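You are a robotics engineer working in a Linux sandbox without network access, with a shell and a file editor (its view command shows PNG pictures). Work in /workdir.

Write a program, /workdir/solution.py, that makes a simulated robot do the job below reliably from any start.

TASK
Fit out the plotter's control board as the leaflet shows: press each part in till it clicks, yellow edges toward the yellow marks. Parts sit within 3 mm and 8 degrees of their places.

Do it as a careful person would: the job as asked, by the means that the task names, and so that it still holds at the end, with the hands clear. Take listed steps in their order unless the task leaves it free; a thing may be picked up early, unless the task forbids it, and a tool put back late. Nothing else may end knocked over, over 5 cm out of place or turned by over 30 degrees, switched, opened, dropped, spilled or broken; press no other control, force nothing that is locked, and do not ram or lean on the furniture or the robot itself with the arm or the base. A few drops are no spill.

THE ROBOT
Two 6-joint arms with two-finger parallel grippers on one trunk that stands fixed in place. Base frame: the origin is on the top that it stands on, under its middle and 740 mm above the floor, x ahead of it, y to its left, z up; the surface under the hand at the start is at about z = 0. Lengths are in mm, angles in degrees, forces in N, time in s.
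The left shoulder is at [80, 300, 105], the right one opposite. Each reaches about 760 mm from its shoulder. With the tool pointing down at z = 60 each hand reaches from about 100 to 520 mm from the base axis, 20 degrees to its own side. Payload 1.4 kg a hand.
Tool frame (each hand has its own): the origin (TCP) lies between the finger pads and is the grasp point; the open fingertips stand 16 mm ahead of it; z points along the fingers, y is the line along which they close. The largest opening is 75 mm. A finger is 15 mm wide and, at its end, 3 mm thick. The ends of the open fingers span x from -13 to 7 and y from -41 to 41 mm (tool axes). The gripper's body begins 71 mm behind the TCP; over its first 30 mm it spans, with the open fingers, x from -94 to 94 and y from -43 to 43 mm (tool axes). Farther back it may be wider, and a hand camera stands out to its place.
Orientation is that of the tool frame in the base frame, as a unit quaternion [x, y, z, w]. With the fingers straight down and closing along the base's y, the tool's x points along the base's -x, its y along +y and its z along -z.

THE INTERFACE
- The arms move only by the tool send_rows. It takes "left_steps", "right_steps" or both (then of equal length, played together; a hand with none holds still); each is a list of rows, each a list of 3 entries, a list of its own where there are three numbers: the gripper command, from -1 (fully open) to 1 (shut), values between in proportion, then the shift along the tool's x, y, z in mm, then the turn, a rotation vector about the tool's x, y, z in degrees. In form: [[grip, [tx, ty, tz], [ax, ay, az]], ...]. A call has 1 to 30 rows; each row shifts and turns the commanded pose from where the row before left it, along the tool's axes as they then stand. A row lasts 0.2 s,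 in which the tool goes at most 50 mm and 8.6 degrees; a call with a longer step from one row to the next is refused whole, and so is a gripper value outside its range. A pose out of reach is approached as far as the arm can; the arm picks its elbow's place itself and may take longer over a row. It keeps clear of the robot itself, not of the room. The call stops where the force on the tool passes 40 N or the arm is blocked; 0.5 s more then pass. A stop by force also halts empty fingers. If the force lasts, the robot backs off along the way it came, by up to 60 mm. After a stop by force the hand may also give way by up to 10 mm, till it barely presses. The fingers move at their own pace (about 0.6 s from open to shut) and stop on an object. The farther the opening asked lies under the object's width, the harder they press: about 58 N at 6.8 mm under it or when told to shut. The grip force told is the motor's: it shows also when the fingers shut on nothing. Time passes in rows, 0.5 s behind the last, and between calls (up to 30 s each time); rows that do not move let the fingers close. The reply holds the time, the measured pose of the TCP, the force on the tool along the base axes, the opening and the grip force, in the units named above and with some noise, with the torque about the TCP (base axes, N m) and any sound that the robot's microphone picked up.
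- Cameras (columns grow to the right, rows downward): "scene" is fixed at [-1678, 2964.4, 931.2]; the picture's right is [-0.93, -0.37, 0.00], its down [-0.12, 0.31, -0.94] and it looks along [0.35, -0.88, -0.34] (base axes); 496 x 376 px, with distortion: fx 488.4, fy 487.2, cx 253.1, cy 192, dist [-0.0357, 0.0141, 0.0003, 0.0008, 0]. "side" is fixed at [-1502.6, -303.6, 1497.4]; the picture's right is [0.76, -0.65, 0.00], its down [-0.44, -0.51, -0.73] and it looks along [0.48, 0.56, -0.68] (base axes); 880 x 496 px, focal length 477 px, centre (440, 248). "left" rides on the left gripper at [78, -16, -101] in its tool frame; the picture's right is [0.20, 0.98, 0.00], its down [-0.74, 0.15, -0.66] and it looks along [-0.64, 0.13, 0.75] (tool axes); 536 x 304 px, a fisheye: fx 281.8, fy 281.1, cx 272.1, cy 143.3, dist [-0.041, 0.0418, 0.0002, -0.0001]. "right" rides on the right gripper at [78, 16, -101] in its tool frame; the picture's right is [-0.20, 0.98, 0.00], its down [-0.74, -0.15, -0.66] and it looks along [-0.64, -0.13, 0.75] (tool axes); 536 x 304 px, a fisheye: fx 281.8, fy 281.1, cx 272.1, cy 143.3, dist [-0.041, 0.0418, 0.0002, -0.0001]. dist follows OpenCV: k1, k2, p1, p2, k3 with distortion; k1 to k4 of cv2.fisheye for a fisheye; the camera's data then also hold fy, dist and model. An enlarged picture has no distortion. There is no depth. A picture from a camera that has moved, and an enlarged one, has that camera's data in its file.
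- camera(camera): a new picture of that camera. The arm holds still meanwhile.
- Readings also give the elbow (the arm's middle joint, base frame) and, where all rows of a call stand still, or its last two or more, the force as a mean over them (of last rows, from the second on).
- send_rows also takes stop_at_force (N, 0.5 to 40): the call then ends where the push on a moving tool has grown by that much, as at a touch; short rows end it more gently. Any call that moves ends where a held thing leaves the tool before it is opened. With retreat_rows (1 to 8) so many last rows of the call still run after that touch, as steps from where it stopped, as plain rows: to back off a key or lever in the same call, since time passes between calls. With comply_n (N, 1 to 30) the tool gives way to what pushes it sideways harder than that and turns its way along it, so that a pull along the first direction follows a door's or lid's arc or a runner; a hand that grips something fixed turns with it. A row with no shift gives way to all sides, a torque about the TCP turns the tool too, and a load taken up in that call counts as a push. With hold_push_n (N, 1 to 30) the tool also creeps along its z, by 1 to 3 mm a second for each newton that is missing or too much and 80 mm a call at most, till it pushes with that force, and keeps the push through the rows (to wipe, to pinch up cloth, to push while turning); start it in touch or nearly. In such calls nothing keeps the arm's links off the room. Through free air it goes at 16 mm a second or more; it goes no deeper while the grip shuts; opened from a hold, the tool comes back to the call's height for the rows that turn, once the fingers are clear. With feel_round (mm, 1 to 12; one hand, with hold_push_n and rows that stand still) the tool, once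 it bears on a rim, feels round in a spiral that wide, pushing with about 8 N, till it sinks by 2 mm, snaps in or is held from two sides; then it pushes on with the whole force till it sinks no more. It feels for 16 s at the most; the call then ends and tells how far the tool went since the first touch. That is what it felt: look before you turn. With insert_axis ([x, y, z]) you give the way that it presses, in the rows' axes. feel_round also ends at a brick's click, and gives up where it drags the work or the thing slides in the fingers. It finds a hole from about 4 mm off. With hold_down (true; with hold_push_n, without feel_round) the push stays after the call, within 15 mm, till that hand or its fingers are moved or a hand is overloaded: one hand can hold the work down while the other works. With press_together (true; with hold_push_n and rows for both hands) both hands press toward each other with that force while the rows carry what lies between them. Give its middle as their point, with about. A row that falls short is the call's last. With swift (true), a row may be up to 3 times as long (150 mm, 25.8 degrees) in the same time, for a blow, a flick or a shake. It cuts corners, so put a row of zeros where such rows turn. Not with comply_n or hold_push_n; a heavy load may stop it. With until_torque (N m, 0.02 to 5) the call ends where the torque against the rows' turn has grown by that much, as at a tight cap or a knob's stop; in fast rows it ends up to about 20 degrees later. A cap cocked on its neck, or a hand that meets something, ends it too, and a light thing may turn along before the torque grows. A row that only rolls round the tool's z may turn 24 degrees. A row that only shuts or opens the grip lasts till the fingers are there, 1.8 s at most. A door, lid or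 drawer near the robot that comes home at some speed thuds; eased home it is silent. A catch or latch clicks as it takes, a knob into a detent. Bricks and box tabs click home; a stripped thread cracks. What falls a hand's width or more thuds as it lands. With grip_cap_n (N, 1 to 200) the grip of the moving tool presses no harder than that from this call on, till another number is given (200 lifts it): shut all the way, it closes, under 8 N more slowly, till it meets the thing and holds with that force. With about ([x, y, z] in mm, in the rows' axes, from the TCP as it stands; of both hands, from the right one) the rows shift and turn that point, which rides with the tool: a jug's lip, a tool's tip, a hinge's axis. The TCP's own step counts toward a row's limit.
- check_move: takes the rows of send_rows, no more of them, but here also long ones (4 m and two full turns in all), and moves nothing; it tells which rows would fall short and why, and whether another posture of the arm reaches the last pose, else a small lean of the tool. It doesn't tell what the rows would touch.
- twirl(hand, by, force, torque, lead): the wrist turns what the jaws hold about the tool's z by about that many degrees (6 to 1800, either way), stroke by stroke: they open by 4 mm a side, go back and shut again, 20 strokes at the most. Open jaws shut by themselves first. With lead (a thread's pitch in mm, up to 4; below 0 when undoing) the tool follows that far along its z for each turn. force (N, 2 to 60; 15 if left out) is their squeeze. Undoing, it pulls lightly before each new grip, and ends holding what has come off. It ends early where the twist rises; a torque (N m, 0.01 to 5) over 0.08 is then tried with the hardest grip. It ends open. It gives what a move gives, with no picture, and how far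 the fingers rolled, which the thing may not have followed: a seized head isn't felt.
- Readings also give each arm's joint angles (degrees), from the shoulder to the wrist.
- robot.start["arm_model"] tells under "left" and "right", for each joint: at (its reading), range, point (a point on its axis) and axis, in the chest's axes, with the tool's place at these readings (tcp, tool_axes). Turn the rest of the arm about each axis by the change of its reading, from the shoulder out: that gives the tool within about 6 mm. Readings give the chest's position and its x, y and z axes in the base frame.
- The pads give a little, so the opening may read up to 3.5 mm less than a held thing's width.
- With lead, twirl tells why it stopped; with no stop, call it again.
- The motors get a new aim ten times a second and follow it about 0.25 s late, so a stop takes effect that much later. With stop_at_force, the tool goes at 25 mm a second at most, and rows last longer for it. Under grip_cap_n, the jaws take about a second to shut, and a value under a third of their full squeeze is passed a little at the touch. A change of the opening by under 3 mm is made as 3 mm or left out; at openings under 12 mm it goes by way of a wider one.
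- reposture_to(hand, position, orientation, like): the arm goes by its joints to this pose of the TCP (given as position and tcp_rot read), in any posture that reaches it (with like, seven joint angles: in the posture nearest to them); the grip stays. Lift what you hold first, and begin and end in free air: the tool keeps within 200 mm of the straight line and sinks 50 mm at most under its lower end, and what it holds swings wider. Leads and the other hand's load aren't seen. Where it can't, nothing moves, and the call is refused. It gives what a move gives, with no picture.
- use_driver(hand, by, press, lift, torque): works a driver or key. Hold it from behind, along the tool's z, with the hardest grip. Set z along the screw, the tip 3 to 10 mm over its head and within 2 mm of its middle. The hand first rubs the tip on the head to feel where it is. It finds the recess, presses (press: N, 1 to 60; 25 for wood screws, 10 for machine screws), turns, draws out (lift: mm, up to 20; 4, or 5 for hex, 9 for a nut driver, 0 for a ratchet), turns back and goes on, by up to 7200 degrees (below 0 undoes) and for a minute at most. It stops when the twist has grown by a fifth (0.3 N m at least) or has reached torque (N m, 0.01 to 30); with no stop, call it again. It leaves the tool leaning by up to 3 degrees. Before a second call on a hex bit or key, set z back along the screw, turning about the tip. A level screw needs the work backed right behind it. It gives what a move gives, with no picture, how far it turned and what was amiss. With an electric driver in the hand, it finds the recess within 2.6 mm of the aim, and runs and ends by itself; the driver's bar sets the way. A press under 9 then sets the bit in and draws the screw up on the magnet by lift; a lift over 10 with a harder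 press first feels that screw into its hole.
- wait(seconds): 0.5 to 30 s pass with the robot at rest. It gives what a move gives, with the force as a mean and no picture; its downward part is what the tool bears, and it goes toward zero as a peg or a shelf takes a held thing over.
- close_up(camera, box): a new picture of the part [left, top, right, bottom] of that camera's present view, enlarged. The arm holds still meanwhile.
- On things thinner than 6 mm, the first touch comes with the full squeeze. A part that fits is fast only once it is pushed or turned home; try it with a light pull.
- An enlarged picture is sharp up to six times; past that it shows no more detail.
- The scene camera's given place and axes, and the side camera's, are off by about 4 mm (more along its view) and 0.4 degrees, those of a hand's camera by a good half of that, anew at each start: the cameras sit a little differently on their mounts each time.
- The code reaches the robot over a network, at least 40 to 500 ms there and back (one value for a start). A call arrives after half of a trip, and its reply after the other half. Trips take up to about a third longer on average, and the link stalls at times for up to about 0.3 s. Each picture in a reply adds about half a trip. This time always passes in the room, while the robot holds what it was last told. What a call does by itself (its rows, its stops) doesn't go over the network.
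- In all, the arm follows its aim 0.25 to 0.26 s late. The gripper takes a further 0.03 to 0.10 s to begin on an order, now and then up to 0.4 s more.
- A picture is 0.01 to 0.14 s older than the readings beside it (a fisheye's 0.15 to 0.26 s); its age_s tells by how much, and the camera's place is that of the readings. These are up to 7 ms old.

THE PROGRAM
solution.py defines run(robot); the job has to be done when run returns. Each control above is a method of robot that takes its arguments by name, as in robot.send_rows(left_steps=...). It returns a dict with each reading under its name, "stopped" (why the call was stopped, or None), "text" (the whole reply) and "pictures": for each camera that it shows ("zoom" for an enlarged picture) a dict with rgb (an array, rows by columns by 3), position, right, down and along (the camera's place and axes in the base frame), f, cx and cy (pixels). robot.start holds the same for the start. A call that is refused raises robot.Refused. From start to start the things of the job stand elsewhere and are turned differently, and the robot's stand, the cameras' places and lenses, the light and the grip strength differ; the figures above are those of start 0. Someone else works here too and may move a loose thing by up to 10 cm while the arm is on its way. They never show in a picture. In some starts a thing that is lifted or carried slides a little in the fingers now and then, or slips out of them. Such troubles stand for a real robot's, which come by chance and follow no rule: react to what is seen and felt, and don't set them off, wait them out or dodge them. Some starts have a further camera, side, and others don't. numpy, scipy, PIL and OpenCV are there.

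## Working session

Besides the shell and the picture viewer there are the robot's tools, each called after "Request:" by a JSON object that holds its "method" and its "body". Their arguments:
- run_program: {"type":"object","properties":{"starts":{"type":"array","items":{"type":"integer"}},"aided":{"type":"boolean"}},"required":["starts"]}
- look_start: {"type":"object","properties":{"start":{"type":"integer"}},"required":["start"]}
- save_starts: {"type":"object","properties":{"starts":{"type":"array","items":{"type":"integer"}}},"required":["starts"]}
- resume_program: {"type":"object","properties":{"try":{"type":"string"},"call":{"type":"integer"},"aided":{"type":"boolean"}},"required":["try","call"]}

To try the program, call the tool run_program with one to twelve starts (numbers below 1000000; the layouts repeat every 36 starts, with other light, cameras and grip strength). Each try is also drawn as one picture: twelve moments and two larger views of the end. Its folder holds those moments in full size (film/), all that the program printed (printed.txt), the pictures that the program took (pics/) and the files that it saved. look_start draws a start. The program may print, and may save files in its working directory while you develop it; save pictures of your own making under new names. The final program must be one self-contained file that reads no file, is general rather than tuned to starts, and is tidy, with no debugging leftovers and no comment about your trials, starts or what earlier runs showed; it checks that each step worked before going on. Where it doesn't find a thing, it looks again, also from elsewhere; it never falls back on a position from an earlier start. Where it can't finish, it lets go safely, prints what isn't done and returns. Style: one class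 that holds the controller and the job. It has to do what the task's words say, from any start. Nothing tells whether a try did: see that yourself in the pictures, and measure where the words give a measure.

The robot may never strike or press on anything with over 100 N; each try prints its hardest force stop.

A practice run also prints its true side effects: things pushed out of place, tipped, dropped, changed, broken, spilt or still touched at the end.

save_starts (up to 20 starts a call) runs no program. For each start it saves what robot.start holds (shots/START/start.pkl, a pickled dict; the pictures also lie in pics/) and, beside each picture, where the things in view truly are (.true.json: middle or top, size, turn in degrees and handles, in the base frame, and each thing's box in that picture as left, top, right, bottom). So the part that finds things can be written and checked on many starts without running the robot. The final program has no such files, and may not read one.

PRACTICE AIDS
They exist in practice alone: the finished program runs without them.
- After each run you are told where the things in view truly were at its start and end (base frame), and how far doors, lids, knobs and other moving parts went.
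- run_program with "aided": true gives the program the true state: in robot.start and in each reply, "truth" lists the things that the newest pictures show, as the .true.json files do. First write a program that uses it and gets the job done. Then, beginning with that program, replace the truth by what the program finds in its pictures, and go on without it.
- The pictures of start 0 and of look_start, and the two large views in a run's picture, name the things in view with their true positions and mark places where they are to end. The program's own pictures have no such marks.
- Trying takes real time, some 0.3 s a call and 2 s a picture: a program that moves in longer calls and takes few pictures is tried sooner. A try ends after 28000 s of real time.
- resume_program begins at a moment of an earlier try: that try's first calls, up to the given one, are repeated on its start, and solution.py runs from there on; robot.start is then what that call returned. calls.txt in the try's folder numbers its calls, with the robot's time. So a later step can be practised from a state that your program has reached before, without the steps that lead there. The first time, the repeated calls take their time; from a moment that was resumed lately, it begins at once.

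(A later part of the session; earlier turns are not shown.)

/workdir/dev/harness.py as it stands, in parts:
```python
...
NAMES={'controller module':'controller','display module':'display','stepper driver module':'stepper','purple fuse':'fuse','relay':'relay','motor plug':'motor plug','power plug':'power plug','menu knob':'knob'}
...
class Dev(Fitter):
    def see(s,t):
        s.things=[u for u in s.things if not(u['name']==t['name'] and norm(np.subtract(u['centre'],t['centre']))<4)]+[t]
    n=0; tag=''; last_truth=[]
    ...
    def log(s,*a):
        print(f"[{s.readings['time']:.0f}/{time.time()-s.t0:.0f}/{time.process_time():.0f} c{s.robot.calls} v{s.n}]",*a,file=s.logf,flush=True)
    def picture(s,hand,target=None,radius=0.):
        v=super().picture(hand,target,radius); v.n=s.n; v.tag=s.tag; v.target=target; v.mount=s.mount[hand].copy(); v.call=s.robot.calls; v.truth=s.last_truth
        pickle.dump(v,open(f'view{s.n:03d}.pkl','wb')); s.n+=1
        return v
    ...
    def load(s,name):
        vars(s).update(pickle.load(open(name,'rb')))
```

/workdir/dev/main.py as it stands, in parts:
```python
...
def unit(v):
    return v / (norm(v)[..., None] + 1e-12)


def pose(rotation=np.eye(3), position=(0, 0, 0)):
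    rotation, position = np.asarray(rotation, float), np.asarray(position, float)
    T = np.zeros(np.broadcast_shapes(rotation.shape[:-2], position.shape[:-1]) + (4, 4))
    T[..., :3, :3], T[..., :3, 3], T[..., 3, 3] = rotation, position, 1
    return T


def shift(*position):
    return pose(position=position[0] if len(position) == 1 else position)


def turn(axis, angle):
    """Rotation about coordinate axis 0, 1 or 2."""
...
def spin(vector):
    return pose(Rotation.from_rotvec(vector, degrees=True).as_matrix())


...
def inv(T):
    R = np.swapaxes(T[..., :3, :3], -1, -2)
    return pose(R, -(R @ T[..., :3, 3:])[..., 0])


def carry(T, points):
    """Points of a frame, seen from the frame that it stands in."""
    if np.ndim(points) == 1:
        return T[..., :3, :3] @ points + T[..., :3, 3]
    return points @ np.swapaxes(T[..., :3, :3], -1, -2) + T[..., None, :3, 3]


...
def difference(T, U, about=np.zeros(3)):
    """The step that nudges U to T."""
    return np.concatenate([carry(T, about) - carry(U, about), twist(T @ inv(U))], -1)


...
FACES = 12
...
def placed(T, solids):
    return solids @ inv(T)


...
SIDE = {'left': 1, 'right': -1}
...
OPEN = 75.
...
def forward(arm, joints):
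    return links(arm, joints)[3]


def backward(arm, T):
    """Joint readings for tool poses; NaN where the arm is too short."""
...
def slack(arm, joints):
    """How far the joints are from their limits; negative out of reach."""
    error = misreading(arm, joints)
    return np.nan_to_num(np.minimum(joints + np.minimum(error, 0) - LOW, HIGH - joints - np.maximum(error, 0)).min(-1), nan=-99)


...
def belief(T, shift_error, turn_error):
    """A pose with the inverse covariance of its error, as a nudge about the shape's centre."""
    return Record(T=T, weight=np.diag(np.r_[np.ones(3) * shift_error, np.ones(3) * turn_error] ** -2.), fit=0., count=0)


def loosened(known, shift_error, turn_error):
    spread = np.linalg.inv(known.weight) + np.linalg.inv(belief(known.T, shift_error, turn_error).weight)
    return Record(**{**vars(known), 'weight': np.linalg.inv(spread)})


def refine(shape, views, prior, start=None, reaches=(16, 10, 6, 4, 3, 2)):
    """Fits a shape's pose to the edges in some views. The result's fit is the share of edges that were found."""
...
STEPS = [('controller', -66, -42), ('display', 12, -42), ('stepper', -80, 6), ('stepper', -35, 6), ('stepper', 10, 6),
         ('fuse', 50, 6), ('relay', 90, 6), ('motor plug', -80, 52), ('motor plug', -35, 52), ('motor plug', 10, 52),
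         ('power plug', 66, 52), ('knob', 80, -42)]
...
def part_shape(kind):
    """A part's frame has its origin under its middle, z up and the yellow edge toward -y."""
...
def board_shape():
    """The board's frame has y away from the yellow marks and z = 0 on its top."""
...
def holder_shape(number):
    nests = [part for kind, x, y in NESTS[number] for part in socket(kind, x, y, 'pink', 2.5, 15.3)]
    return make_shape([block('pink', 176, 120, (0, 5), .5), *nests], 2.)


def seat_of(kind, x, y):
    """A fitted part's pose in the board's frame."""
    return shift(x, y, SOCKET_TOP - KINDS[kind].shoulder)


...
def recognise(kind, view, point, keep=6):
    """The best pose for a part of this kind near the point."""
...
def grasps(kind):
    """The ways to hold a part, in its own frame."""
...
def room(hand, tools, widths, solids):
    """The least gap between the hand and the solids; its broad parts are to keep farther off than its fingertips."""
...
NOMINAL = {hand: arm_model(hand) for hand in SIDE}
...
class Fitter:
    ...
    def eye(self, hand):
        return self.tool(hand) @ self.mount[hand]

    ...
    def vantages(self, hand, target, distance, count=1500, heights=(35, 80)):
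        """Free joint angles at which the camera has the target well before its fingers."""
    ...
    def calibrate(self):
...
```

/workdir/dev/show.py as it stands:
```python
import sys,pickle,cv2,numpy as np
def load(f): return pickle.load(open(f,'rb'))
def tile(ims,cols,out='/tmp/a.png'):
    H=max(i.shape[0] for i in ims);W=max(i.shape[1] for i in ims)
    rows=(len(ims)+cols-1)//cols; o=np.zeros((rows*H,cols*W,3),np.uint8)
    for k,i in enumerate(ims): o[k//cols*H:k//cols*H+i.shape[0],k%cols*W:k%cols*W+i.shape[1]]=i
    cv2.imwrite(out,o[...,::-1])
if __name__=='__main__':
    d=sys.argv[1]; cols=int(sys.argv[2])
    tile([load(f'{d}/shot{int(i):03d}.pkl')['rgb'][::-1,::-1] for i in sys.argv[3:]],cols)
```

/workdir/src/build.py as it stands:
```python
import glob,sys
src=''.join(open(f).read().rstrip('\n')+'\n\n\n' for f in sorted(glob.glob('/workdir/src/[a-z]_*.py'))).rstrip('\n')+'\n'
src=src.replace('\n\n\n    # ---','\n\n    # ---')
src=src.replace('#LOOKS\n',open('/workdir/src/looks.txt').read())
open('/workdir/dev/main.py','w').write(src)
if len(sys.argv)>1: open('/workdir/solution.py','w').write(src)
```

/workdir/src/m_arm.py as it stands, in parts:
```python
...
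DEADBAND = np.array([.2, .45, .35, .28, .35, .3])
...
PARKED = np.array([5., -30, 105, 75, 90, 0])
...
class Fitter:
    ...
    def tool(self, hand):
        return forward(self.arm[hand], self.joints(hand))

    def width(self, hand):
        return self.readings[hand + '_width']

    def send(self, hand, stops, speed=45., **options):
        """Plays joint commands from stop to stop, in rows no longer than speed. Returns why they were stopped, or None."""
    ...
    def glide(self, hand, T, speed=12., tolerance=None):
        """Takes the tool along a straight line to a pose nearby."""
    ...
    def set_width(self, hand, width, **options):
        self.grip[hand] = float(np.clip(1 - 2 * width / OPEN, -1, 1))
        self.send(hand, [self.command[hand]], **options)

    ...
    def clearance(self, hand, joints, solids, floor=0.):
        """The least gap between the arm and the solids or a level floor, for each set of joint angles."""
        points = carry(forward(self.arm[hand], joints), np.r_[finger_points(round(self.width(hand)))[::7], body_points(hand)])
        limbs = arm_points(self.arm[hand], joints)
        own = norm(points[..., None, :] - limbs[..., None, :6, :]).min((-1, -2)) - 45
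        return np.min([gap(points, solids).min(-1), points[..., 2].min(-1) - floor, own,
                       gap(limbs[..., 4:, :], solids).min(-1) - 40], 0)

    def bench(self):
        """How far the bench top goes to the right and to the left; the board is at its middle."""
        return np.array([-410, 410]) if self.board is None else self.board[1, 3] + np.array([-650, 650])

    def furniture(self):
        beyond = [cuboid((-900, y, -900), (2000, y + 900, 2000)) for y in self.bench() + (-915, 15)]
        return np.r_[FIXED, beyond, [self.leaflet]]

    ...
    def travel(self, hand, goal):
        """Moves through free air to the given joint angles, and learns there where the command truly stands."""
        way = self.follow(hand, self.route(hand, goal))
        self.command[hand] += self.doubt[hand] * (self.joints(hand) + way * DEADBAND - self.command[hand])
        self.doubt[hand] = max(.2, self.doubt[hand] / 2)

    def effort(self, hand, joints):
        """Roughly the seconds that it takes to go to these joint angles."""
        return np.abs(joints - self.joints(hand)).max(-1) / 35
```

```bash
cd /workdir; cat > src/p_parts.py <<'E'
    # ------------------------------------------------------------ taking parts

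    def lying(self, but=None):
        """The solids of the parts that no hand holds."""
        return np.concatenate([np.zeros((0, FACES, 4)), *(placed(part.T, part.shape.solids) for part in self.parts
                                                          if part is not but and part.hand is None)])

    def things(self, but=None):
        """The solids of all that lies on the bench."""
        return np.concatenate([placed(self.board, board_shape().solids), self.lying(but),
                               *(placed(holder.T, holder_shape(number).solids) for number, holder in self.holders.items())])

    def masked(self, view, but=None):
        """The view with all parts but one as things that may hide others."""
        held = [placed(self.tool(part.hand) @ part.held, part.shape.solids) for part in self.parts if part.hand and part is not but]
        return Record(**{**vars(view), 'blockers': np.concatenate([view.blockers, self.lying(but), *held])})

    def access(self, hand, part, T, ways, play):
        """The cost for a hand to come down on a part at T with each of some grasps; infinite where it can't."""
        arm, tools, cost = self.arm[hand], T @ ways.tool, np.full(len(ways.width), np.inf)
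        k = np.nonzero((tools[:, 2, 2] < -.6) & (np.abs(tools[:, 2, 1]) < .5))[0]
        joints = backward(arm, np.array([tools[k], shift(0, 0, HOVER) @ tools[k]]))
        reach = slack(arm, joints).min(0)
        k, joints, reach = k[reach > 1.5], joints[0, reach > 1.5], reach[reach > 1.5]
        if len(k):
            space = room(hand, tools[k], ways.width[k] + play, self.things(part))
            free = self.clearance(hand, joints, self.furniture(), -99)
            cost[k] = np.where((space > .3) & (free > 8), 8 / np.maximum(space, .3) + 12 / reach + 60 / np.maximum(free, 8)
                               + 8 * (1 + tools[k, 2, 2]) + 60 * tools[k, 2, 1] ** 2, np.inf)
        return cost

    def track(self, hand, part, shift_error, turn_error):
        """Takes a close look at a lying part and makes its pose more exact."""
        view = self.masked(self.picture(hand, carry(part.T, part.shape.centre), part.shape.radius + 3 * shift_error + 4), part)
        prior = loosened(part, shift_error, turn_error)
        found = refine(part.shape, [view], prior, reaches=(24, 16, 10, 6, 4, 3, 2))
        if found.fit > .5:
            part.T, part.weight = found.T, found.weight
        return found

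    def inspect(self, hand, part, error=(1.5, .5, 1.5, 1.5, 5, 1.5)):
        """Looks how a part sits in the fingers."""
        T = self.tool(hand) @ part.held
        view = self.masked(self.picture(hand, carry(T, part.shape.centre), part.shape.radius + 6), part)
        axes = np.kron(np.eye(2), view.tool[:3, :3])
        prior = Record(T=view.tool @ part.held, weight=axes @ np.diag(np.array(error) ** -2.) @ axes.T)
        found = refine(part.shape, [view], prior, reaches=(24, 16, 10, 6, 4, 3, 2))
        if found.fit > .5:
            part.held = inv(view.tool) @ found.T
        return found

    def take(self, hand, part, grasp, width):
        arm = self.arm[hand]
        openings = np.minimum(width + np.array([14., 10, 7]), OPEN)
        space = room(hand, np.array([part.T @ grasp] * 3), openings, self.things(part))
        self.set_width(hand, openings[np.argmax(np.minimum(space, 2.5))])
        self.travel(hand, backward(arm, shift(0, 0, HOVER) @ part.T @ grasp))
        self.track(hand, part, 2, 1)
        self.glide(hand, shift(0, 0, 14) @ part.T @ grasp)
        self.track(hand, part, .7, .3)
        self.glide(hand, part.T @ grasp, 5, .5)
        self.set_width(hand, 0)
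        part.hand, part.held = hand, inv(self.tool(hand)) @ part.T
        part.held[1, 3] = inv(grasp)[1, 3]
        self.glide(hand, shift(0, 0, HOVER) @ self.tool(hand))
E
sed -i 's/^LOOKOUT = .*/&\nHOVER = 45./' src/m_arm.py
python3 src/build.py
cat > solution.py <<'E'
import sys; sys.path.insert(0,'/workdir/dev')
from harness import *
def find(f,kind):
    t=[t for t in f.things if NAMES.get(t['name'])==kind]
    if not t: return None
    t=t[0]; c=np.array(t['centre'],float); h='left' if c[1]>f.board[1,3] else 'right'
    part=None
    for k in range(2):
        o=f.vantages(h,c,170,heights=(45,75))
        e=f.effort(h,o)
        if k: e=e+5*(unit(c-(forward(f.arm[h],o)@f.mount[h])[:,:3,3])@unit(c-f.eye(h)[:3,3])>.8)
        f.travel(h,o[e.argmin()])
        if part is None:
            v=f.picture(h,c,40); r=recognise(kind,v,c); r=refine(part_shape(kind),[v],belief(r.T,3,10))
            part=Record(kind=kind,shape=part_shape(kind),T=r.T,weight=r.weight,hand=None); f.parts.append(part)
        else: r=f.track(h,part,1.5,.5)
        f.log(kind,'fit %.2f'%r.fit,carry(part.T,part.shape.centre),c,'up',part.T[:3,2],'low %.1f'%carry(part.T,part.shape.corners)[:,2].min())
    return h,part
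def run(robot):
    f=Dev(robot); f.tag='calib'; f.calibrate(); B=board_shape()
    for h in SIDE: f.log(h,f.arm[h].errors)
    for kind,x,y in STEPS[:2]:
        f.tag='find'; r=find(f,kind)
        if r is None: continue
        h,part=r; ways=grasps(kind); seat=seat_of(kind,x,y)
        if part.T[2,2]<.9: f.travel(h,PARKED); continue
        cost=ways.cost+f.access(h,part,part.T,ways,7)+f.access(h,part,f.board@seat,ways,6)
        k=cost.argmin(); f.log('grasp',cost[k],np.isfinite(cost).sum(),ways.width[k],ways.tool[k][:3].ravel())
        if not np.isfinite(cost[k]): f.travel(h,PARKED); continue
        f.tag='take'; f.take(h,part,ways.tool[k],ways.width[k]); f.log('width',f.width(h),f.readings[h+'_gripper_force'])
        old=part.held; r=f.inspect(h,part); f.log('inspect %.2f'%r.fit,difference(part.held,old,part.shape.centre),'vs plan',difference(part.held,inv(ways.tool[k]),part.shape.centre))
        f.tag='insert'; board=belief(f.board,2,.4)
        f.travel(h,backward(f.arm[h],shift(0,0,HOVER)@board.T@seat@inv(part.held)))
        for height in (20,9,9):
            f.glide(h,shift(0,0,height)@board.T@seat@inv(part.held),12,.3)
            v=f.masked(f.picture(h,carry(board.T@seat,np.zeros(3)),65)); old=board.T
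            board=refine(B,[v],loosened(board,1,.2),reaches=(10,6,4,3,2))
            f.log('board %.2f'%board.fit,difference(board.T,old,seat[:3,3]),'err',difference(f.tool(h)@part.held,board.T@seat))
        old=part.held; r=f.inspect(h,part); f.log('inspect %.2f'%r.fit,difference(part.held,old,part.shape.centre))
        goal=board.T@seat@inv(part.held); f.glide(h,shift(0,0,8)@goal,12,.3)
        for z in (6.5,5,3.5,2,.5,-1,-3,-6,-9,-13,-17,-22):
            j=backward(f.arm[h],shift(0,0,z)@goal)
            if z==6.5: lead=DEADBAND*np.sign(j-f.joints(h))
            st=f.send(h,[j+lead]*3)
            f.log(z,difference(f.tool(h)@part.held,board.T@seat),'F',f.readings[h+'_force'],f.readings['text'][-60:].replace('\n','|') if 'lick' in f.readings['text'] else '')
            if st: break
        f.log(list(f.readings.keys()))
        f.send(h,[f.joints(h)]*2)
        old=part.held; r=f.inspect(h,part); f.log('inspect %.2f'%r.fit,difference(part.held,old,part.shape.centre))
        f.set_width(h,ways.width[k]+7); part.T=f.tool(h)@part.held; part.hand=None; part.weight=belief(part.T,2,4).weight
        f.glide(h,shift(0,0,HOVER)@f.tool(h)); f.tag='after'
        r=f.track(h,part,1,1); f.log('after %.2f'%r.fit,difference(part.T,board.T@seat))
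        f.picture(h,carry(board.T@seat,np.zeros(3)),65)
        f.log([t for t in f.last_truth if NAMES.get(t['name'])==kind])
        f.travel(h,PARKED)
E
```

```text
(no output)
```

Request:
{"method": "run_program", "body": {"starts": [3,5], "aided": true}}

```text
start 3: the program crashed; ended at 58 s after 29 calls; force stops 0; side effects: none; picture: runs/019_start3/film.png
truly, at the start (base frame, mm): controller module middle [293.0, 189.0, 9.0], turned 95.0 degrees; display module middle [349.0, -134.0, 8.0], turned -106.0 degrees; stepper driver module middle [344.0, 160.0, 11.0], turned 89.0 degrees; stepper driver module middle [437.0, 378.0, 13.0], turned 147.0 degrees; relay middle [398.0, -153.0, 8.0], turned 11.0 degrees; motor plug middle [413.0, -331.0, 7.0], turned 6.0 degrees; motor plug middle [307.0, -62.0, 21.0], turned 27.0 degrees; motor plug middle [462.0, -158.0, 7.0], turned 176.0 degrees; power plug middle [445.0, 37.0, 6.0], turned -70.0 degrees; menu knob middle [462.0, 129.0, 9.0], turned 111.0 degrees; parts holder middle [315.0, 300.0, 8.0], turned -90.0 degrees; parts holder middle [315.0, -240.0, 8.0], turned -90.0 degrees; leaflet middle [638.0, 63.0, 133.0], turned -95.0 degrees
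truly, at the end (base frame, mm): controller module middle [293.0, 189.0, 9.0], turned 95.0 degrees; display module middle [349.0, -134.0, 8.0], turned -106.0 degrees; stepper driver module middle [344.0, 160.0, 11.0], turned 89.0 degrees; stepper driver module middle [230.0, 181.0, 13.0], turned -49.0 degrees; stepper driver module middle [437.0, 378.0, 13.0], turned 147.0 degrees; relay middle [398.0, -153.0, 8.0], turned 11.0 degrees; motor plug middle [413.0, -331.0, 7.0], turned 6.0 degrees; motor plug middle [307.0, -62.0, 21.0], turned 27.0 degrees; motor plug middle [462.0, -158.0, 7.0], turned 176.0 degrees; power plug middle [445.0, 37.0, 6.0], turned -70.0 degrees; menu knob middle [462.0, 129.0, 9.0], turned 111.0 degrees; parts holder middle [315.0, 300.0, 8.0], turned -90.0 degrees; parts holder middle [315.0, -240.0, 8.0], turned -90.0 degrees
Traceback (most recent call last):
  File "solution.py", line 23, in run
    f.tag='find'; r=find(f,kind)
                    ~~~~^^^^^^^^
  File "solution.py", line 12, in find
    f.travel(h,o[e.argmin()])
                 ~~~~~~~~^^
ValueError: attempt to get argmin of an empty sequence

start 5: the program crashed; ended at 54 s after 29 calls; force stops 0; side effects: none; picture: runs/019_start5/film.png
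truly, at the start (base frame, mm): controller module middle [395.0, 66.0, 19.0], turned 166.0 degrees; display module middle [188.0, -157.0, 8.0], turned 156.0 degrees; stepper driver module middle [454.0, -83.0, 13.0], turned 42.0 degrees; stepper driver module middle [488.0, -67.0, 13.0], turned -80.0 degrees; purple fuse middle [487.0, -93.0, 2.0], turned 160.0 degrees; relay middle [426.0, -236.0, 8.0], turned -165.0 degrees; motor plug middle [348.0, -316.0, 7.0], turned -133.0 degrees; motor plug middle [353.0, -168.0, 21.0], turned -120.0 degrees; motor plug middle [310.0, -592.0, 7.0], turned 154.0 degrees; power plug middle [496.0, -265.0, 6.0], turned 42.0 degrees; menu knob middle [491.0, -413.0, 9.0], turned 157.0 degrees; parts holder middle [315.0, -440.0, 8.0], turned -90.0 degrees; parts holder middle [377.0, 128.0, 8.0], turned -61.0 degrees; leaflet middle [638.0, -139.0, 133.0], turned -85.0 degrees
truly, at the end (base frame, mm): controller module middle [395.0, 66.0, 19.0], turned 166.0 degrees; display module middle [188.0, -157.0, 8.0], turned 156.0 degrees; stepper driver module middle [454.0, -83.0, 13.0], turned 42.0 degrees; stepper driver module middle [136.0, -8.0, 13.0], turned -40.0 degrees; stepper driver module middle [488.0, -67.0, 13.0], turned -80.0 degrees; purple fuse middle [487.0, -93.0, 2.0], turned 160.0 degrees; relay middle [426.0, -236.0, 8.0], turned -165.0 degrees; motor plug middle [348.0, -316.0, 7.0], turned -133.0 degrees; motor plug middle [353.0, -168.0, 21.0], turned -120.0 degrees; motor plug middle [310.0, -592.0, 7.0], turned 154.0 degrees; power plug middle [496.0, -265.0, 6.0], turned 42.0 degrees; menu knob middle [491.0, -413.0, 9.0], turned 157.0 degrees; parts holder middle [377.0, 128.0, 8.0], turned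 -61.0 degrees; parts holder middle [315.0, -440.0, 8.0], turned -90.0 degrees; leaflet middle [638.0, -139.0, 133.0], turned -85.0 degrees
Traceback (most recent call last):
  File "solution.py", line 23, in run
    f.tag='find'; r=find(f,kind)
                    ~~~~^^^^^^^^
  File "solution.py", line 12, in find
    f.travel(h,o[e.argmin()])
                 ~~~~~~~~^^
ValueError: attempt to get argmin of an empty sequence
```

```bash
cd /workdir; cat runs/019_start3/log.txt; cat > /tmp/t.py <<'E'
import sys; sys.path.insert(0,'/workdir/dev')
from dv import *
st=pickle.load(open('/workdir/runs/019_start3/start.pkl','rb'))
f=Fitter(Record(start=st)); f.board=shift(315,30,16.6)@turn(2,-90)
f.readings=dict(st)
c=np.array([293.,189,9])
for d in (150,170,190,210,240):
    hand='left';count=1500
    height = f.random.uniform(45,75, count)
    bearing, roll = f.random.uniform(0, 360, (2, count))
    eyes = shift(c) @ turn(2, bearing) @ turn(1, 90 + height) @ shift(0, 0, -d) @ turn(2, roll) @ turn(0, -14)
    j=backward(f.arm[hand], eyes @ inv(f.mount[hand])); j=j[slack(f.arm[hand],j)>4]
    print(d,len(j),np.percentile(forward(f.arm[hand],j)[:,2,3],[0,50,90,100]),len(f.vantages(hand,c,d,heights=(45,75))))
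E
python3 /tmp/t.py
```

```text
[8/8/2 c8 v3] board left [322.73  30.67] resid [ 0.   -0.   -0.   -0.01  0.    0.01]
[14/12/3 c10 v4] board left [316.94  33.86] resid [ 0.34  0.41 -0.43 -0.05  0.05  0.03]
[17/14/3 c12 v5] board left [318.51  32.88] resid [-0.08 -0.62  0.55 -0.01  0.05 -0.09]
[26/20/4 c15 v6] board left [320.31  33.34] resid [ 0.2   0.95  0.21 -0.22 -0.06  0.1 ]
[31/24/4 c17 v7] board left [320.38  33.61] resid [-0.71  0.44  0.85  0.12 -0.17 -0.04]
[39/30/5 c20 v8] board right [326.38  33.17] resid [ 0.15 -0.02  0.05 -0.01  0.05  0.04]
[44/34/6 c22 v9] board right [325.82  34.85] resid [ 0.28  0.31  0.13  0.03  0.05 -0.12]
[47/37/7 c24 v10] board right [325.93  34.4 ] resid [-0.29  0.8   0.11 -0.15 -0.39 -0.06]
[51/40/7 c26 v11] board right [326.37  35.02] resid [ 0.31 -0.67 -0.14  0.06 -0.14 -0.03]
[54/43/8 c28 v12] board right [326.31  34.98] resid [ 0.63 -0.47 -0.11 -0.04 -0.02 -0.17]
[58/44/8 c29 v12] left [-0.11 -0.1  -0.11  0.43  0.2  -2.46  0.07  0.15  0.45  5.78  1.27 -2.27  0.35 -0.89]
[58/44/8 c29 v12] right [ 0.03 -0.73 -0.81 -1.99 -0.54  5.22  0.06  0.22  0.54 -5.78 -1.27 -0.1  -0.65 -0.46]
150 766 [ 9.   34.41 42.1  44.59] 0
170 735 [22.06 51.6  59.27 60.35] 0
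190 656 [36.64 71.37 77.48 78.32] 35
210 609 [51.77 86.83 95.78 97.16] 158
240 500 [ 71.61 109.43 123.38 126.03] 226
```

```bash
cd /workdir; sed -i 's/f.vantages(h,c,170,/f.vantages(h,c,205,/' solution.py
```

```text
(no output)
```

Request:
{"method": "run_program", "body": {"starts": [3,5], "aided": true}}

```text
start 3: the program crashed; ended at 64 s after 33 calls; force stops 0; side effects: none; picture: runs/020_start3/film.png
truly, at the start (base frame, mm): controller module middle [293.0, 189.0, 9.0], turned 95.0 degrees; display module middle [349.0, -134.0, 8.0], turned -106.0 degrees; stepper driver module middle [344.0, 160.0, 11.0], turned 89.0 degrees; stepper driver module middle [437.0, 378.0, 13.0], turned 147.0 degrees; relay middle [398.0, -153.0, 8.0], turned 11.0 degrees; motor plug middle [413.0, -331.0, 7.0], turned 6.0 degrees; motor plug middle [307.0, -62.0, 21.0], turned 27.0 degrees; motor plug middle [462.0, -158.0, 7.0], turned 176.0 degrees; power plug middle [445.0, 37.0, 6.0], turned -70.0 degrees; menu knob middle [462.0, 129.0, 9.0], turned 111.0 degrees; parts holder middle [315.0, 300.0, 8.0], turned -90.0 degrees; parts holder middle [315.0, -240.0, 8.0], turned -90.0 degrees; leaflet middle [638.0, 63.0, 133.0], turned -95.0 degrees
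truly, at the end (base frame, mm): controller module middle [293.0, 189.0, 9.0], turned 95.0 degrees; display module middle [349.0, -134.0, 8.0], turned -106.0 degrees; stepper driver module middle [344.0, 160.0, 11.0], turned 89.0 degrees; stepper driver module middle [230.0, 181.0, 13.0], turned -49.0 degrees; stepper driver module middle [437.0, 378.0, 13.0], turned 147.0 degrees; relay middle [398.0, -153.0, 8.0], turned 11.0 degrees; motor plug middle [413.0, -331.0, 7.0], turned 6.0 degrees; motor plug middle [307.0, -62.0, 21.0], turned 27.0 degrees; motor plug middle [462.0, -158.0, 7.0], turned 176.0 degrees; power plug middle [445.0, 37.0, 6.0], turned -70.0 degrees; menu knob middle [462.0, 129.0, 9.0], turned 111.0 degrees; parts holder middle [315.0, 300.0, 8.0], turned -90.0 degrees; parts holder middle [315.0, -240.0, 8.0], turned -90.0 degrees; leaflet middle [638.0, 63.0, 133.0], turned -95.0 degrees
Traceback (most recent call last):
  File "solution.py", line 27, in run
    cost=ways.cost+f.access(h,part,part.T,ways,7)+f.access(h,part,f.board@seat,ways,6)
                   ~~~~~~~~^^^^^^^^^^^^^^^^^^^^^^
  File "/workdir/dev/main.py", line 1140, in access
    space = room(hand, tools[k], ways.width[k] + play, self.things(part))
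                                                       ~~~~~~~~~~~^^^^^^
TypeError: 'list' object is not callable

start 5: the program crashed; ended at 62 s after 31 calls; force stops 1, the hardest at 40 N; side effects: none; picture: runs/020_start5/film.png
truly, at the start (base frame, mm): controller module middle [395.0, 66.0, 19.0], turned 166.0 degrees; display module middle [188.0, -157.0, 8.0], turned 156.0 degrees; stepper driver module middle [454.0, -83.0, 13.0], turned 42.0 degrees; stepper driver module middle [488.0, -67.0, 13.0], turned -80.0 degrees; purple fuse middle [487.0, -93.0, 2.0], turned 160.0 degrees; relay middle [426.0, -236.0, 8.0], turned -165.0 degrees; motor plug middle [348.0, -316.0, 7.0], turned -133.0 degrees; motor plug middle [353.0, -168.0, 21.0], turned -120.0 degrees; motor plug middle [310.0, -592.0, 7.0], turned 154.0 degrees; power plug middle [496.0, -265.0, 6.0], turned 42.0 degrees; menu knob middle [491.0, -413.0, 9.0], turned 157.0 degrees; parts holder middle [315.0, -440.0, 8.0], turned -90.0 degrees; parts holder middle [377.0, 128.0, 8.0], turned -61.0 degrees; leaflet middle [638.0, -139.0, 133.0], turned -85.0 degrees
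truly, at the end (base frame, mm): controller module middle [395.0, 66.0, 19.0], turned 166.0 degrees; display module middle [188.0, -157.0, 8.0], turned 156.0 degrees; stepper driver module middle [454.0, -83.0, 13.0], turned 42.0 degrees; stepper driver module middle [136.0, -8.0, 13.0], turned -40.0 degrees; stepper driver module middle [488.0, -67.0, 13.0], turned -80.0 degrees; purple fuse middle [487.0, -93.0, 2.0], turned 160.0 degrees; relay middle [426.0, -236.0, 8.0], turned -165.0 degrees; motor plug middle [348.0, -316.0, 7.0], turned -133.0 degrees; motor plug middle [353.0, -168.0, 21.0], turned -120.0 degrees; motor plug middle [310.0, -592.0, 7.0], turned 154.0 degrees; power plug middle [496.0, -265.0, 6.0], turned 42.0 degrees; menu knob middle [491.0, -413.0, 9.0], turned 157.0 degrees; parts holder middle [377.0, 128.0, 8.0], turned -61.0 degrees; parts holder middle [315.0, -440.0, 8.0], turned -90.0 degrees; leaflet middle [638.0, -139.0, 133.0], turned -85.0 degrees
Traceback (most recent call last):
  File "solution.py", line 23, in run
    f.tag='find'; r=find(f,kind)
                    ~~~~^^^^^^^^
  File "solution.py", line 12, in find
    f.travel(h,o[e.argmin()])
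    ~~~~~~~~^^^^^^^^^^^^^^^^^
  File "/workdir/dev/main.py", line 1004, in travel
    way = self.follow(hand, self.route(hand, goal))
  File "/workdir/dev/main.py", line 914, in follow
    raise Setback('the arm was stopped on its way')
main.Setback: the arm was stopped on its way
```

```bash
cd /workdir; tail -n +13 runs/020_start3/log.txt | cut -c1-260;  tail -n +13 runs/020_start5/log.txt | cut -c1-260
```

```text
[59/46/9 c31 v13] controller fit 0.74 [292.47 192.82  10.87] [293. 189.   9.] up [-0.02  0.02  1.  ] low 1.5
[64/48/9 c33 v14] controller fit 0.63 [294.34 192.75  11.5 ] [293. 189.   9.] up [-0.02  0.01  1.  ] low 2.3
[60/45/8 c31 v12]   >> stopped in row 8 (left hand): the force on the tool passed its limit at 40 N (the readings are from after the stop); the commanded pose is now the measured one None None
```

```bash
cd /workdir; sed -i 's/s\.things/s.known/g' dev/harness.py; sed -i 's/f\.things/f.known/g' solution.py; cat > dev/mv.py <<'E'
import sys; sys.path.insert(0,'/workdir/dev')
from dv import *
def moves(d):
    f=open(f'/workdir/runs/{d}/moves.pkl','rb'); out=[]
    while True:
        try: out.append(pickle.load(f))
        except EOFError: return out
def J(r,h): return backward(NOMINAL[h],pose(Rotation.from_quat(r[h+'_tcp_rot']).as_matrix(),r[h+'_position']))
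if __name__=='__main__':
    a,b=int(sys.argv[2]),int(sys.argv[3])
    for n,name,k,r,c in moves(sys.argv[1]):
        if a<=n<=b:
            for h in SIDE:
                if h+'_steps' in k: print(n,h,len(k[h+'_steps']),'cmd0',c[h],'q',J(r,h),'p',np.array(r[h+'_position']),'F',r[h+'_force'],'w',r[h+'_width'],r['stopped'] or '')
E
python3 dev/mv.py 020_start5 26 31; python3 - <<'E'
import sys; sys.path.insert(0,'/workdir/dev')
from mv import *
n,name,k,r,c=moves('020_start5')[-1]
print(r['text'])
T=forward(NOMINAL['left'],c['left'])
for g,t,a in k['left_steps']:
    T=T@pose(spin(a)[:3,:3],t); print(T[:3,3],backward(NOMINAL['left'],T))
E
```

```text
26 right 5 cmd0 [ 70.83 -23.69 137.77  61.6  143.07 -34.71] q [ 93.94 -25.51 147.47  72.48 146.88 -33.58] p [ 207.1 -215.3  133.7] F [1.6, 0.3, -0.3] w 75.0 
28 right 9 cmd0 [ 93.94 -25.77 147.85  72.53 147.39 -33.81] q [  49.7   -16.25  136.33   46.73  112.91 -110.11] p [ 300.8 -175.    85.5] F [-1.2, -0.8, -0.5] w 75.0 
30 right 21 cmd0 [  49.39  -16.38  136.12   46.45  112.78 -110.49] q [  5.21 -30.49 105.62  74.7   89.76   0.05] p [ 249.3 -282.   223.5] F [0.4, 1.0, -2.1] w 75.0 
31 left 8 cmd0 [  2.1  -19.79 101.32  77.26  84.36   9.88] q [ 0.33 56.53 62.37 74.85 37.16 78.29] p [500.8 138.9  50.7] F [5.1, 1.4, -1.0] w 75.0 stopped in row 8 (left hand): the force on the tool passed its limit at 40 N (the readings are from after the stop); the commanded pose is now the measured one
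time: 62.1
left_position: [500.8, 138.9, 50.7]
left_tcp_rot: [-0.601, 0.658, -0.274, -0.363]
left_force: [5.1, 1.4, -1.0]
left_ft_torque: [0.0, 0.04, -0.01]
left_width: 75.0
left_gripper_force: 0.1
left_joint angles: [0.3, 56.6, 0.0, 62.3, 74.9, 37.2, 78.3]
left_elbow: [300.0, 299.1, 250.0]
right_position: [249.4, -281.7, 223.6]
right_tcp_rot: [-0.045, 0.964, 0.014, 0.26]
right_force: [-0.6, 0.2, -0.2]
right_ft_torque: [0.02, 0.0, 0.03]
right_width: 75.0
right_gripper_force: 0.0
right_joint angles: [5.5, -30.5, 0.0, 105.6, 74.7, 89.9, 0.1]
right_elbow: [-54.0, -310.9, 332.0]
left joints allow a turn about the tool's z of: [70.0, -30.0]
chest position: [-0.0, -0.1, 105.2]
chest axes: [[1.0, 0.0, 0.0], [0.0, 1.0, 0.0], [0.0, 0.0, 1.0]]
stops so far: 1, the hardest at 40 N
stopped in row 8 (left hand): the force on the tool passed its limit at 40 N (the readings are from after the stop); the commanded pose is now the measured one
[287.57 245.46 204.13] [  5.04 -12.96  98.07  77.25  82.46  16.71]
[304.75 220.68 195.21] [ 7.97 -6.14 94.82 77.24 80.56 23.54]
[320.17 194.34 183.63] [10.91  0.68 91.57 77.23 78.66 30.37]
[333.4  166.71 169.26] [13.85  7.5  88.31 77.22 76.76 37.2 ]
[344.05 138.13 152.01] [16.78 14.33 85.06 77.21 74.86 44.03]
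[364.83 108.19 126.6 ] [20.82 18.38 85.19 69.45 76.11 46.53]
[381.26  75.3  101.02] [24.86 22.44 85.31 61.7  77.36 49.03]
[381.26  75.3  101.02] [24.86 22.44 85.31 61.7  77.36 49.03]
```

View /workdir/runs/020_start5/film.png

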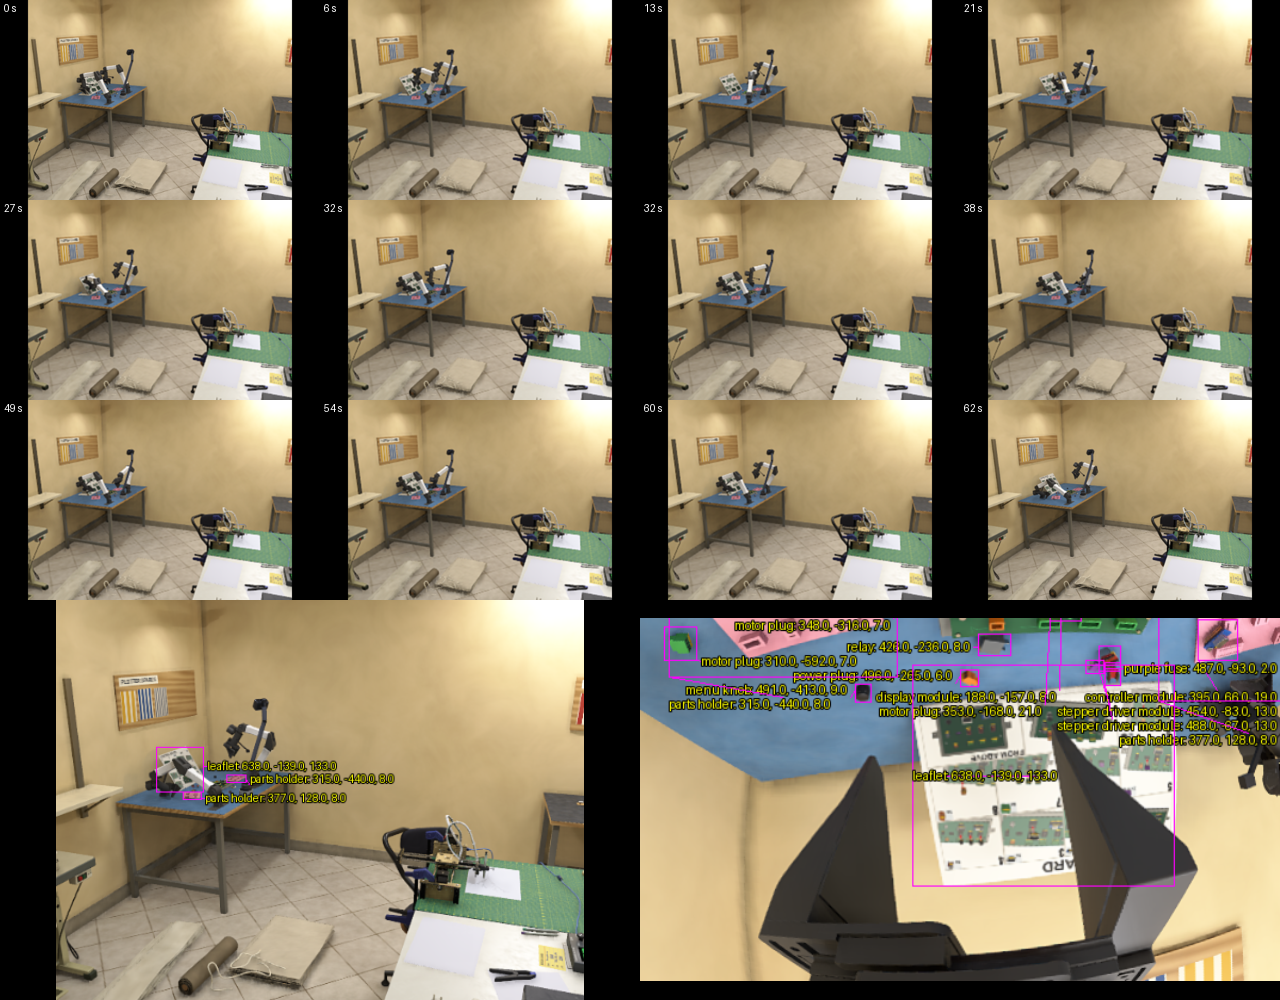

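```bash
cd /workdir; python3 dev/mv.py 020_start5 1 25 | cut -c1-220; python3 - <<'E'
import sys; sys.path.insert(0,'/workdir/dev')
from mv import *
for n,name,k,r,c in moves('020_start5'):
    if n in (17,18,19) and 'left_steps' in k:
        print(r['text'])
        T=forward(NOMINAL['left'],c['left'])
        for g,t,a in k['left_steps']:
            T=T@pose(spin(a)[:3,:3],t); print(T[:3,3],backward(NOMINAL['left'],T))
E
```

```text
1 left 1 cmd0 [ 0.48 25.33 75.63 79.73 89.77  0.48] q [ 0.51 25.36 75.59 79.74 89.76  0.51] p [398.1 295.9 116.2] F [-0.7, -0.4, 0.4] w 75.0 
3 left 7 cmd0 [ 0.48 25.33 75.63 79.73 89.77  0.48] q [  5.02 -29.85 104.41  75.41  90.24  -0.15] p [250.3 284.1 227. ] F [0.6, 0.5, 2.8] w 75.0 
4 right 1 cmd0 [ 0.41 26.31 73.13 82.62 89.75  0.63] q [ 0.45 26.31 73.13 82.62 89.75  0.56] p [ 395.9 -296.2  122.1] F [0.3, 0.8, -0.1] w 75.0 
6 right 6 cmd0 [ 0.41 26.31 73.13 82.62 89.75  0.63] q [  4.65 -30.24 105.    74.58  89.79  -0.65] p [ 251.7 -284.3  226.2] F [1.1, -0.8, 2.9] w 75.0 
7 left 7 cmd0 [  5.22 -30.3  104.76  75.13  90.59  -0.45] q [ 45.11  -5.06 106.07  69.15  89.4    0.43] p [232.4 124.  135.8] F [-2.9, 1.9, -2.1] w 75.0 
9 left 16 cmd0 [ 45.25  -4.58 105.89  69.3   89.35   0.51] q [ 74.62  39.18  52.77  79.2  118.97 -59.  ] p [286.8 -96.3 159. ] F [-1.5, 8.5, -4.0] w 75.0 
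11 left 30 cmd0 [ 79.61  47.02  43.76  81.16 124.02 -69.19] q [ 35.2   33.47  80.29  49.63  48.28 114.62] p [371.7 -91.9 122.3] F [-4.0, 2.9, -0.7] w 75.0 
12 left 2 cmd0 [ 42.62  52.69  42.12  74.94  54.53 105.79] q [ 35.51  37.04  77.48  53.85  47.71 113.12] p [366.7 -93.1 105.8] F [-3.2, 1.9, -0.3] w 75.0 
14 left 12 cmd0 [ 41.49  52.68  46.41  74.35  52.91 106.39] q [ 27.23  19.94  93.3   37.17  46.42 117.42] p [402.9 -37.2 176. ] F [0.7, -1.3, 0.9] w 75.0 
16 left 16 cmd0 [ 43.94  -1.16 136.65 -12.75  62.7  101.07] q [ 25.41  59.48  30.56  83.12  47.25 116.61] p [479.9 -56.4 133.1] F [-11.7, 4.1, -4.2] w 75.0 
18 left 15 cmd0 [ 57.31  46.95  48.58  69.94  94.46 102.56] q [-8.51 23.31 84.87 87.72 60.07 50.91] p [367.6 232.2 142.2] F [3.8, 2.2, 0.7] w 75.0 
19 right 7 cmd0 [  4.85 -30.69 105.35  74.3   90.14  -0.95] q [ 44.34  -4.56 104.79  69.86  89.68  -0.22] p [ 237.4 -125.6  139.4] F [1.7, 0.2, 2.6] w 75.0 
21 right 20 cmd0 [ 44.87  -4.33 104.55  69.65  89.84   0.19] q [-39.53 -23.62 152.36  54.65  27.73  48.8 ] p [ 245.8 -242.5  120.2] F [1.7, -1.0, 0.9] w 75.0 
23 right 7 cmd0 [-39.51 -23.43 152.48  53.73  27.14  49.57] q [-13.19  20.18 110.18  72.92  47.27  60.33] p [ 334.9 -219.7   92.1] F [0.4, -0.6, 0.6] w 75.0 
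25 right 30 cmd0 [-13.06  20.9  109.27  73.12  47.61  60.58] q [ 71.23 -23.64 137.14  62.12 142.46 -34.14] p [ 243.6 -216.3  146.1] F [2.3, -0.6, 1.3] w 75.0 
time: 29.9
left_position: [367.6, 232.2, 142.2]
left_tcp_rot: [-0.505, 0.813, -0.19, -0.217]
left_force: [3.8, 2.2, 0.7]
left_ft_torque: [-0.01, 0.01, 0.02]
left_width: 75.0
left_gripper_force: 0.1
left_joint angles: [-8.5, 23.3, 0.0, 84.9, 87.7, 60.0, 50.8]
left_elbow: [183.0, 318.2, 348.1]
left hand out of reach, approached as far as the arm can: row 8 (row 8: joint 4 at its end (1 is at the shoulder); short by 13.0 mm and 1.0 degrees)
right_position: [251.2, -284.0, 224.9]
right_tcp_rot: [-0.046, 0.964, 0.01, 0.263]
right_force: [0.5, -1.1, 1.6]
right_ft_torque: [0.06, 0.02, 0.02]
right_width: 75.0
right_gripper_force: 0.0
right_joint angles: [4.8, -30.3, 0.0, 105.3, 74.5, 89.9, -0.6]
right_elbow: [-53.0, -309.2, 333.1]
left joints allow a turn about the tool's z of: [10.0, -60.0]
chest position: [-0.0, -0.1, 105.2]
chest axes: [[1.0, 0.0001, 0.0], [-0.0001, 1.0, 0.0], [0.0, 0.0, 1.0]]
[ 339.12 -131.28  112.58] [53.56 41.42 52.63 70.28 94.16 95.21]
[351.82 -96.01 134.8 ] [49.81 35.89 56.69 70.62 93.87 87.86]
[360.6  -59.37 154.93] [46.06 30.36 60.74 70.97 93.58 80.52]
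[365.45 -21.98 172.85] [42.31 24.83 64.8  71.31 93.28 73.17]
[366.44  15.59 188.49] [38.56 19.3  68.85 71.65 92.99 65.82]
[363.73  52.76 201.78] [34.81 13.78 72.91 71.99 92.7  58.48]
[357.58  89.   212.69] [31.05  8.25 76.96 72.33 92.4  51.13]
[348.28 123.83 221.21] [27.3   2.72 81.02 72.67 92.11 43.78]
[336.22 156.85 227.35] [23.55 -2.81 85.07 73.01 91.82 36.44]
[321.81 187.7  231.16] [19.8  -8.34 89.13 73.35 91.52 29.09]
[305.51 216.12 232.71] [ 16.05 -13.87  93.18  73.7   91.23  21.74]
[287.8  241.92 232.09] [ 12.3  -19.39  97.24  74.04  90.94  14.39]
[269.17 264.98 229.41] [  8.55 -24.92 101.29  74.38  90.64   7.05]
[250.12 285.29 224.79] [  4.8  -30.45 105.35  74.72  90.35  -0.3 ]
[250.12 285.29 224.79] [  4.8  -30.45 105.35  74.72  90.35  -0.3 ]
```

```bash
cd /workdir; python3 - <<'E'
import sys; sys.path.insert(0,'/workdir/dev')
from mv import *
for n,name,k,r,c in moves('020_start5'):
    if n in (9,11,14,16):
        print(n,[l for l in r['text'].split('\n') if ':' not in l[:22] or 'reach' in l],{a:b for a,b in r.items() if not a.startswith(('left_','right_','chest','text','truth'))})
        if n==9:
          T=forward(NOMINAL['left'],c['left'])
          for g,t,a in k['left_steps']:
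            T=T@pose(spin(a)[:3,:3],t); print(T[:3,3],backward(NOMINAL['left'],T))
import collections
cnt=collections.Counter()
for d in glob.glob('/workdir/runs/0*/moves.pkl'):
    for m in moves(d.split('/')[-2]):
        for l in m[3]['text'].split('\n'):
            if 'reach' in l or 'short' in l or 'block' in l: print(d.split('/')[-2],m[0],l[:230])
E
```

```text
9 ['left hand out of reach, approached as far as the arm can: row 13 (row 13: the arm would meet the other arm; short by 17.0 mm and 5.0 degrees)', "left joints allow a turn about the tool's z of: [50.0, 0.0]"] {'stopped': None, 'time': 13.1, 'left hand out of reach, approached as far as the arm can': 'row 13 (row 13: the arm would meet the other arm; short by 17.0 mm and 5.0 degrees)', "left joints allow a turn about the tool's z of": [50.0, 0.0]}
[243.33 111.43 138.92] [ 47.65  -0.98 101.55  70.12  91.76  -4.35]
[253.94  98.3  142.73] [50.05  2.63 97.22 70.95 94.18 -9.22]
[263.74  83.8  146.14] [ 52.44   6.23  92.88  71.78  96.59 -14.09]
[272.54  67.99 149.13] [ 54.84   9.84  88.55  72.61  99.01 -18.96]
[280.15  50.96 151.69] [ 57.24  13.44  84.21  73.44 101.43 -23.82]
[286.41  32.83 153.8 ] [ 59.64  17.05  79.88  74.27 103.84 -28.69]
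[291.16  13.72 155.46] [ 62.03  20.65  75.55  75.1  106.26 -33.56]
[294.26  -6.2  156.63] [ 64.43  24.26  71.21  75.92 108.67 -38.42]
[295.59 -26.78 157.31] [ 66.83  27.86  66.88  76.75 111.09 -43.29]
[295.06 -47.82 157.48] [ 69.22  31.47  62.54  77.58 113.5  -48.16]
[292.57 -69.13 157.11] [ 71.62  35.07  58.21  78.41 115.92 -53.02]
[288.08 -90.5  156.2 ] [ 74.02  38.68  53.87  79.24 118.33 -57.89]
[ 281.57 -111.72  154.73] [ 76.41  42.28  49.54  80.07 120.75 -62.76]
[ 273.03 -132.56  152.68] [ 78.81  45.89  45.2   80.89 123.17 -67.62]
[ 262.49 -152.8   150.06] [ 81.21  49.49  40.87  81.72 125.58 -72.49]
[ 262.49 -152.8   150.06] [ 81.21  49.49  40.87  81.72 125.58 -72.49]
11 ["left joints allow a turn about the tool's z of: [240.0, 0.0]"] {'stopped': None, 'time': 20.7, "left joints allow a turn about the tool's z of": [240.0, 0.0]}
14 ['left hand out of reach, approached as far as the arm can: row 4 (row 4: joint 6 at its end (1 is at the shoulder); short by 19.0 mm and 4.0 degrees)', "left joints allow a turn about the tool's z of: [240.0, 0.0]"] {'stopped': None, 'time': 24.1, 'left hand out of reach, approached as far as the arm can': 'row 4 (row 4: joint 6 at its end (1 is at the shoulder); short by 19.0 mm and 4.0 degrees)', "left joints allow a turn about the tool's z of": [240.0, 0.0]}
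16 ['left hand out of reach, approached as far as the arm can: row 5 (row 5: joint 4, 6 at its end (1 is at the shoulder); short by 16.0 mm and 6.0 degrees)', "left joints allow a turn about the tool's z of: [0.0, 0.0]"] {'stopped': None, 'time': 26.8, 'left hand out of reach, approached as far as the arm can': 'row 5 (row 5: joint 4, 6 at its end (1 is at the shoulder); short by 16.0 mm and 6.0 degrees)', "left joints allow a turn about the tool's z of": [0.0, 0.0]}
019_start5 9 left hand out of reach, approached as far as the arm can: row 13 (row 13: the arm would meet the other arm; short by 17.0 mm and 5.0 degrees)
019_start5 14 left hand out of reach, approached as far as the arm can: row 4 (row 4: joint 6 at its end (1 is at the shoulder); short by 19.0 mm and 4.0 degrees)
019_start5 16 left hand out of reach, approached as far as the arm can: row 4 (row 4: joint 4 at its end (1 is at the shoulder); short by 10.0 mm and 4.0 degrees)
019_start5 18 left hand out of reach, approached as far as the arm can: row 14 (row 14: joint 4 at its end (1 is at the shoulder); short by 30.0 mm and 3.0 degrees)
020_start5 9 left hand out of reach, approached as far as the arm can: row 13 (row 13: the arm would meet the other arm; short by 17.0 mm and 5.0 degrees)
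020_start5 14 left hand out of reach, approached as far as the arm can: row 4 (row 4: joint 6 at its end (1 is at the shoulder); short by 19.0 mm and 4.0 degrees)
020_start5 16 left hand out of reach, approached as far as the arm can: row 5 (row 5: joint 4, 6 at its end (1 is at the shoulder); short by 16.0 mm and 6.0 degrees)
020_start5 18 left hand out of reach, approached as far as the arm can: row 8 (row 8: joint 4 at its end (1 is at the shoulder); short by 13.0 mm and 1.0 degrees)
016_start15 22 right hand out of reach, approached as far as the arm can: row 3 (row 3: the arm would meet the other arm; short by 12.0 mm and 8.0 degrees)
016_start15 24 right hand out of reach, approached as far as the arm can: row 1 (row 1: the arm would meet the other arm; short by 41.0 mm and 6.0 degrees)
016_start15 25 left hand out of reach, approached as far as the arm can: row 2 (row 2: the arm would meet the other arm; short by 19.0 mm and 2.0 degrees)
016_start15 29 left hand out of reach, approached as far as the arm can: row 6 (row 6: the arm would meet the other arm; short by 7.0 mm and 3.0 degrees)
016_start15 37 left hand out of reach, approached as far as the arm can: row 2 (row 2: joint 4 at its end (1 is at the shoulder); short by 9.0 mm and 4.0 degrees)
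016_start15 43 left hand out of reach, approached as far as the arm can: row 2 (row 2: the arm would meet the other arm; short by 13.0 mm and 2.0 degrees)
016_start15 47 left hand out of reach, approached as far as the arm can: row 4 (row 4: joint 4 at its end (1 is at the shoulder); short by 21.0 mm and 2.0 degrees)
016_start15 50 right hand out of reach, approached as far as the arm can: row 4 (row 4: joint 6 at its end (1 is at the shoulder); short by 5.0 mm and 5.0 degrees)
016_start15 52 right hand out of reach, approached as far as the arm can: row 1 (row 1: joint 6 at its end (1 is at the shoulder); short by 19.0 mm and 5.0 degrees)
016_start15 56 right hand out of reach, approached as far as the arm can: row 6 (row 6: joint 4 at its end (1 is at the shoulder); short by 17.0 mm and 8.0 degrees)
016_start15 57 right hand out of reach, approached as far as the arm can: row 1 (row 1: joint 4 at its end (1 is at the shoulder); short by 3.0 mm and 4.0 degrees)
016_start15 59 right hand out of reach, approached as far as the arm can: row 6 (row 6: joint 6 at its end (1 is at the shoulder); short by 4.0 mm and 7.0 degrees)
016_start15 60 right hand out of reach, approached as far as the arm can: row 1 (row 1: joint 6 at its end (1 is at the shoulder); short by 12.0 mm and 7.0 degrees)
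016_start15 62 right hand out of reach, approached as far as the arm can: row 1 (row 1: joint 6 at its end (1 is at the shoulder); short by 15.0 mm and 6.0 degrees)
```

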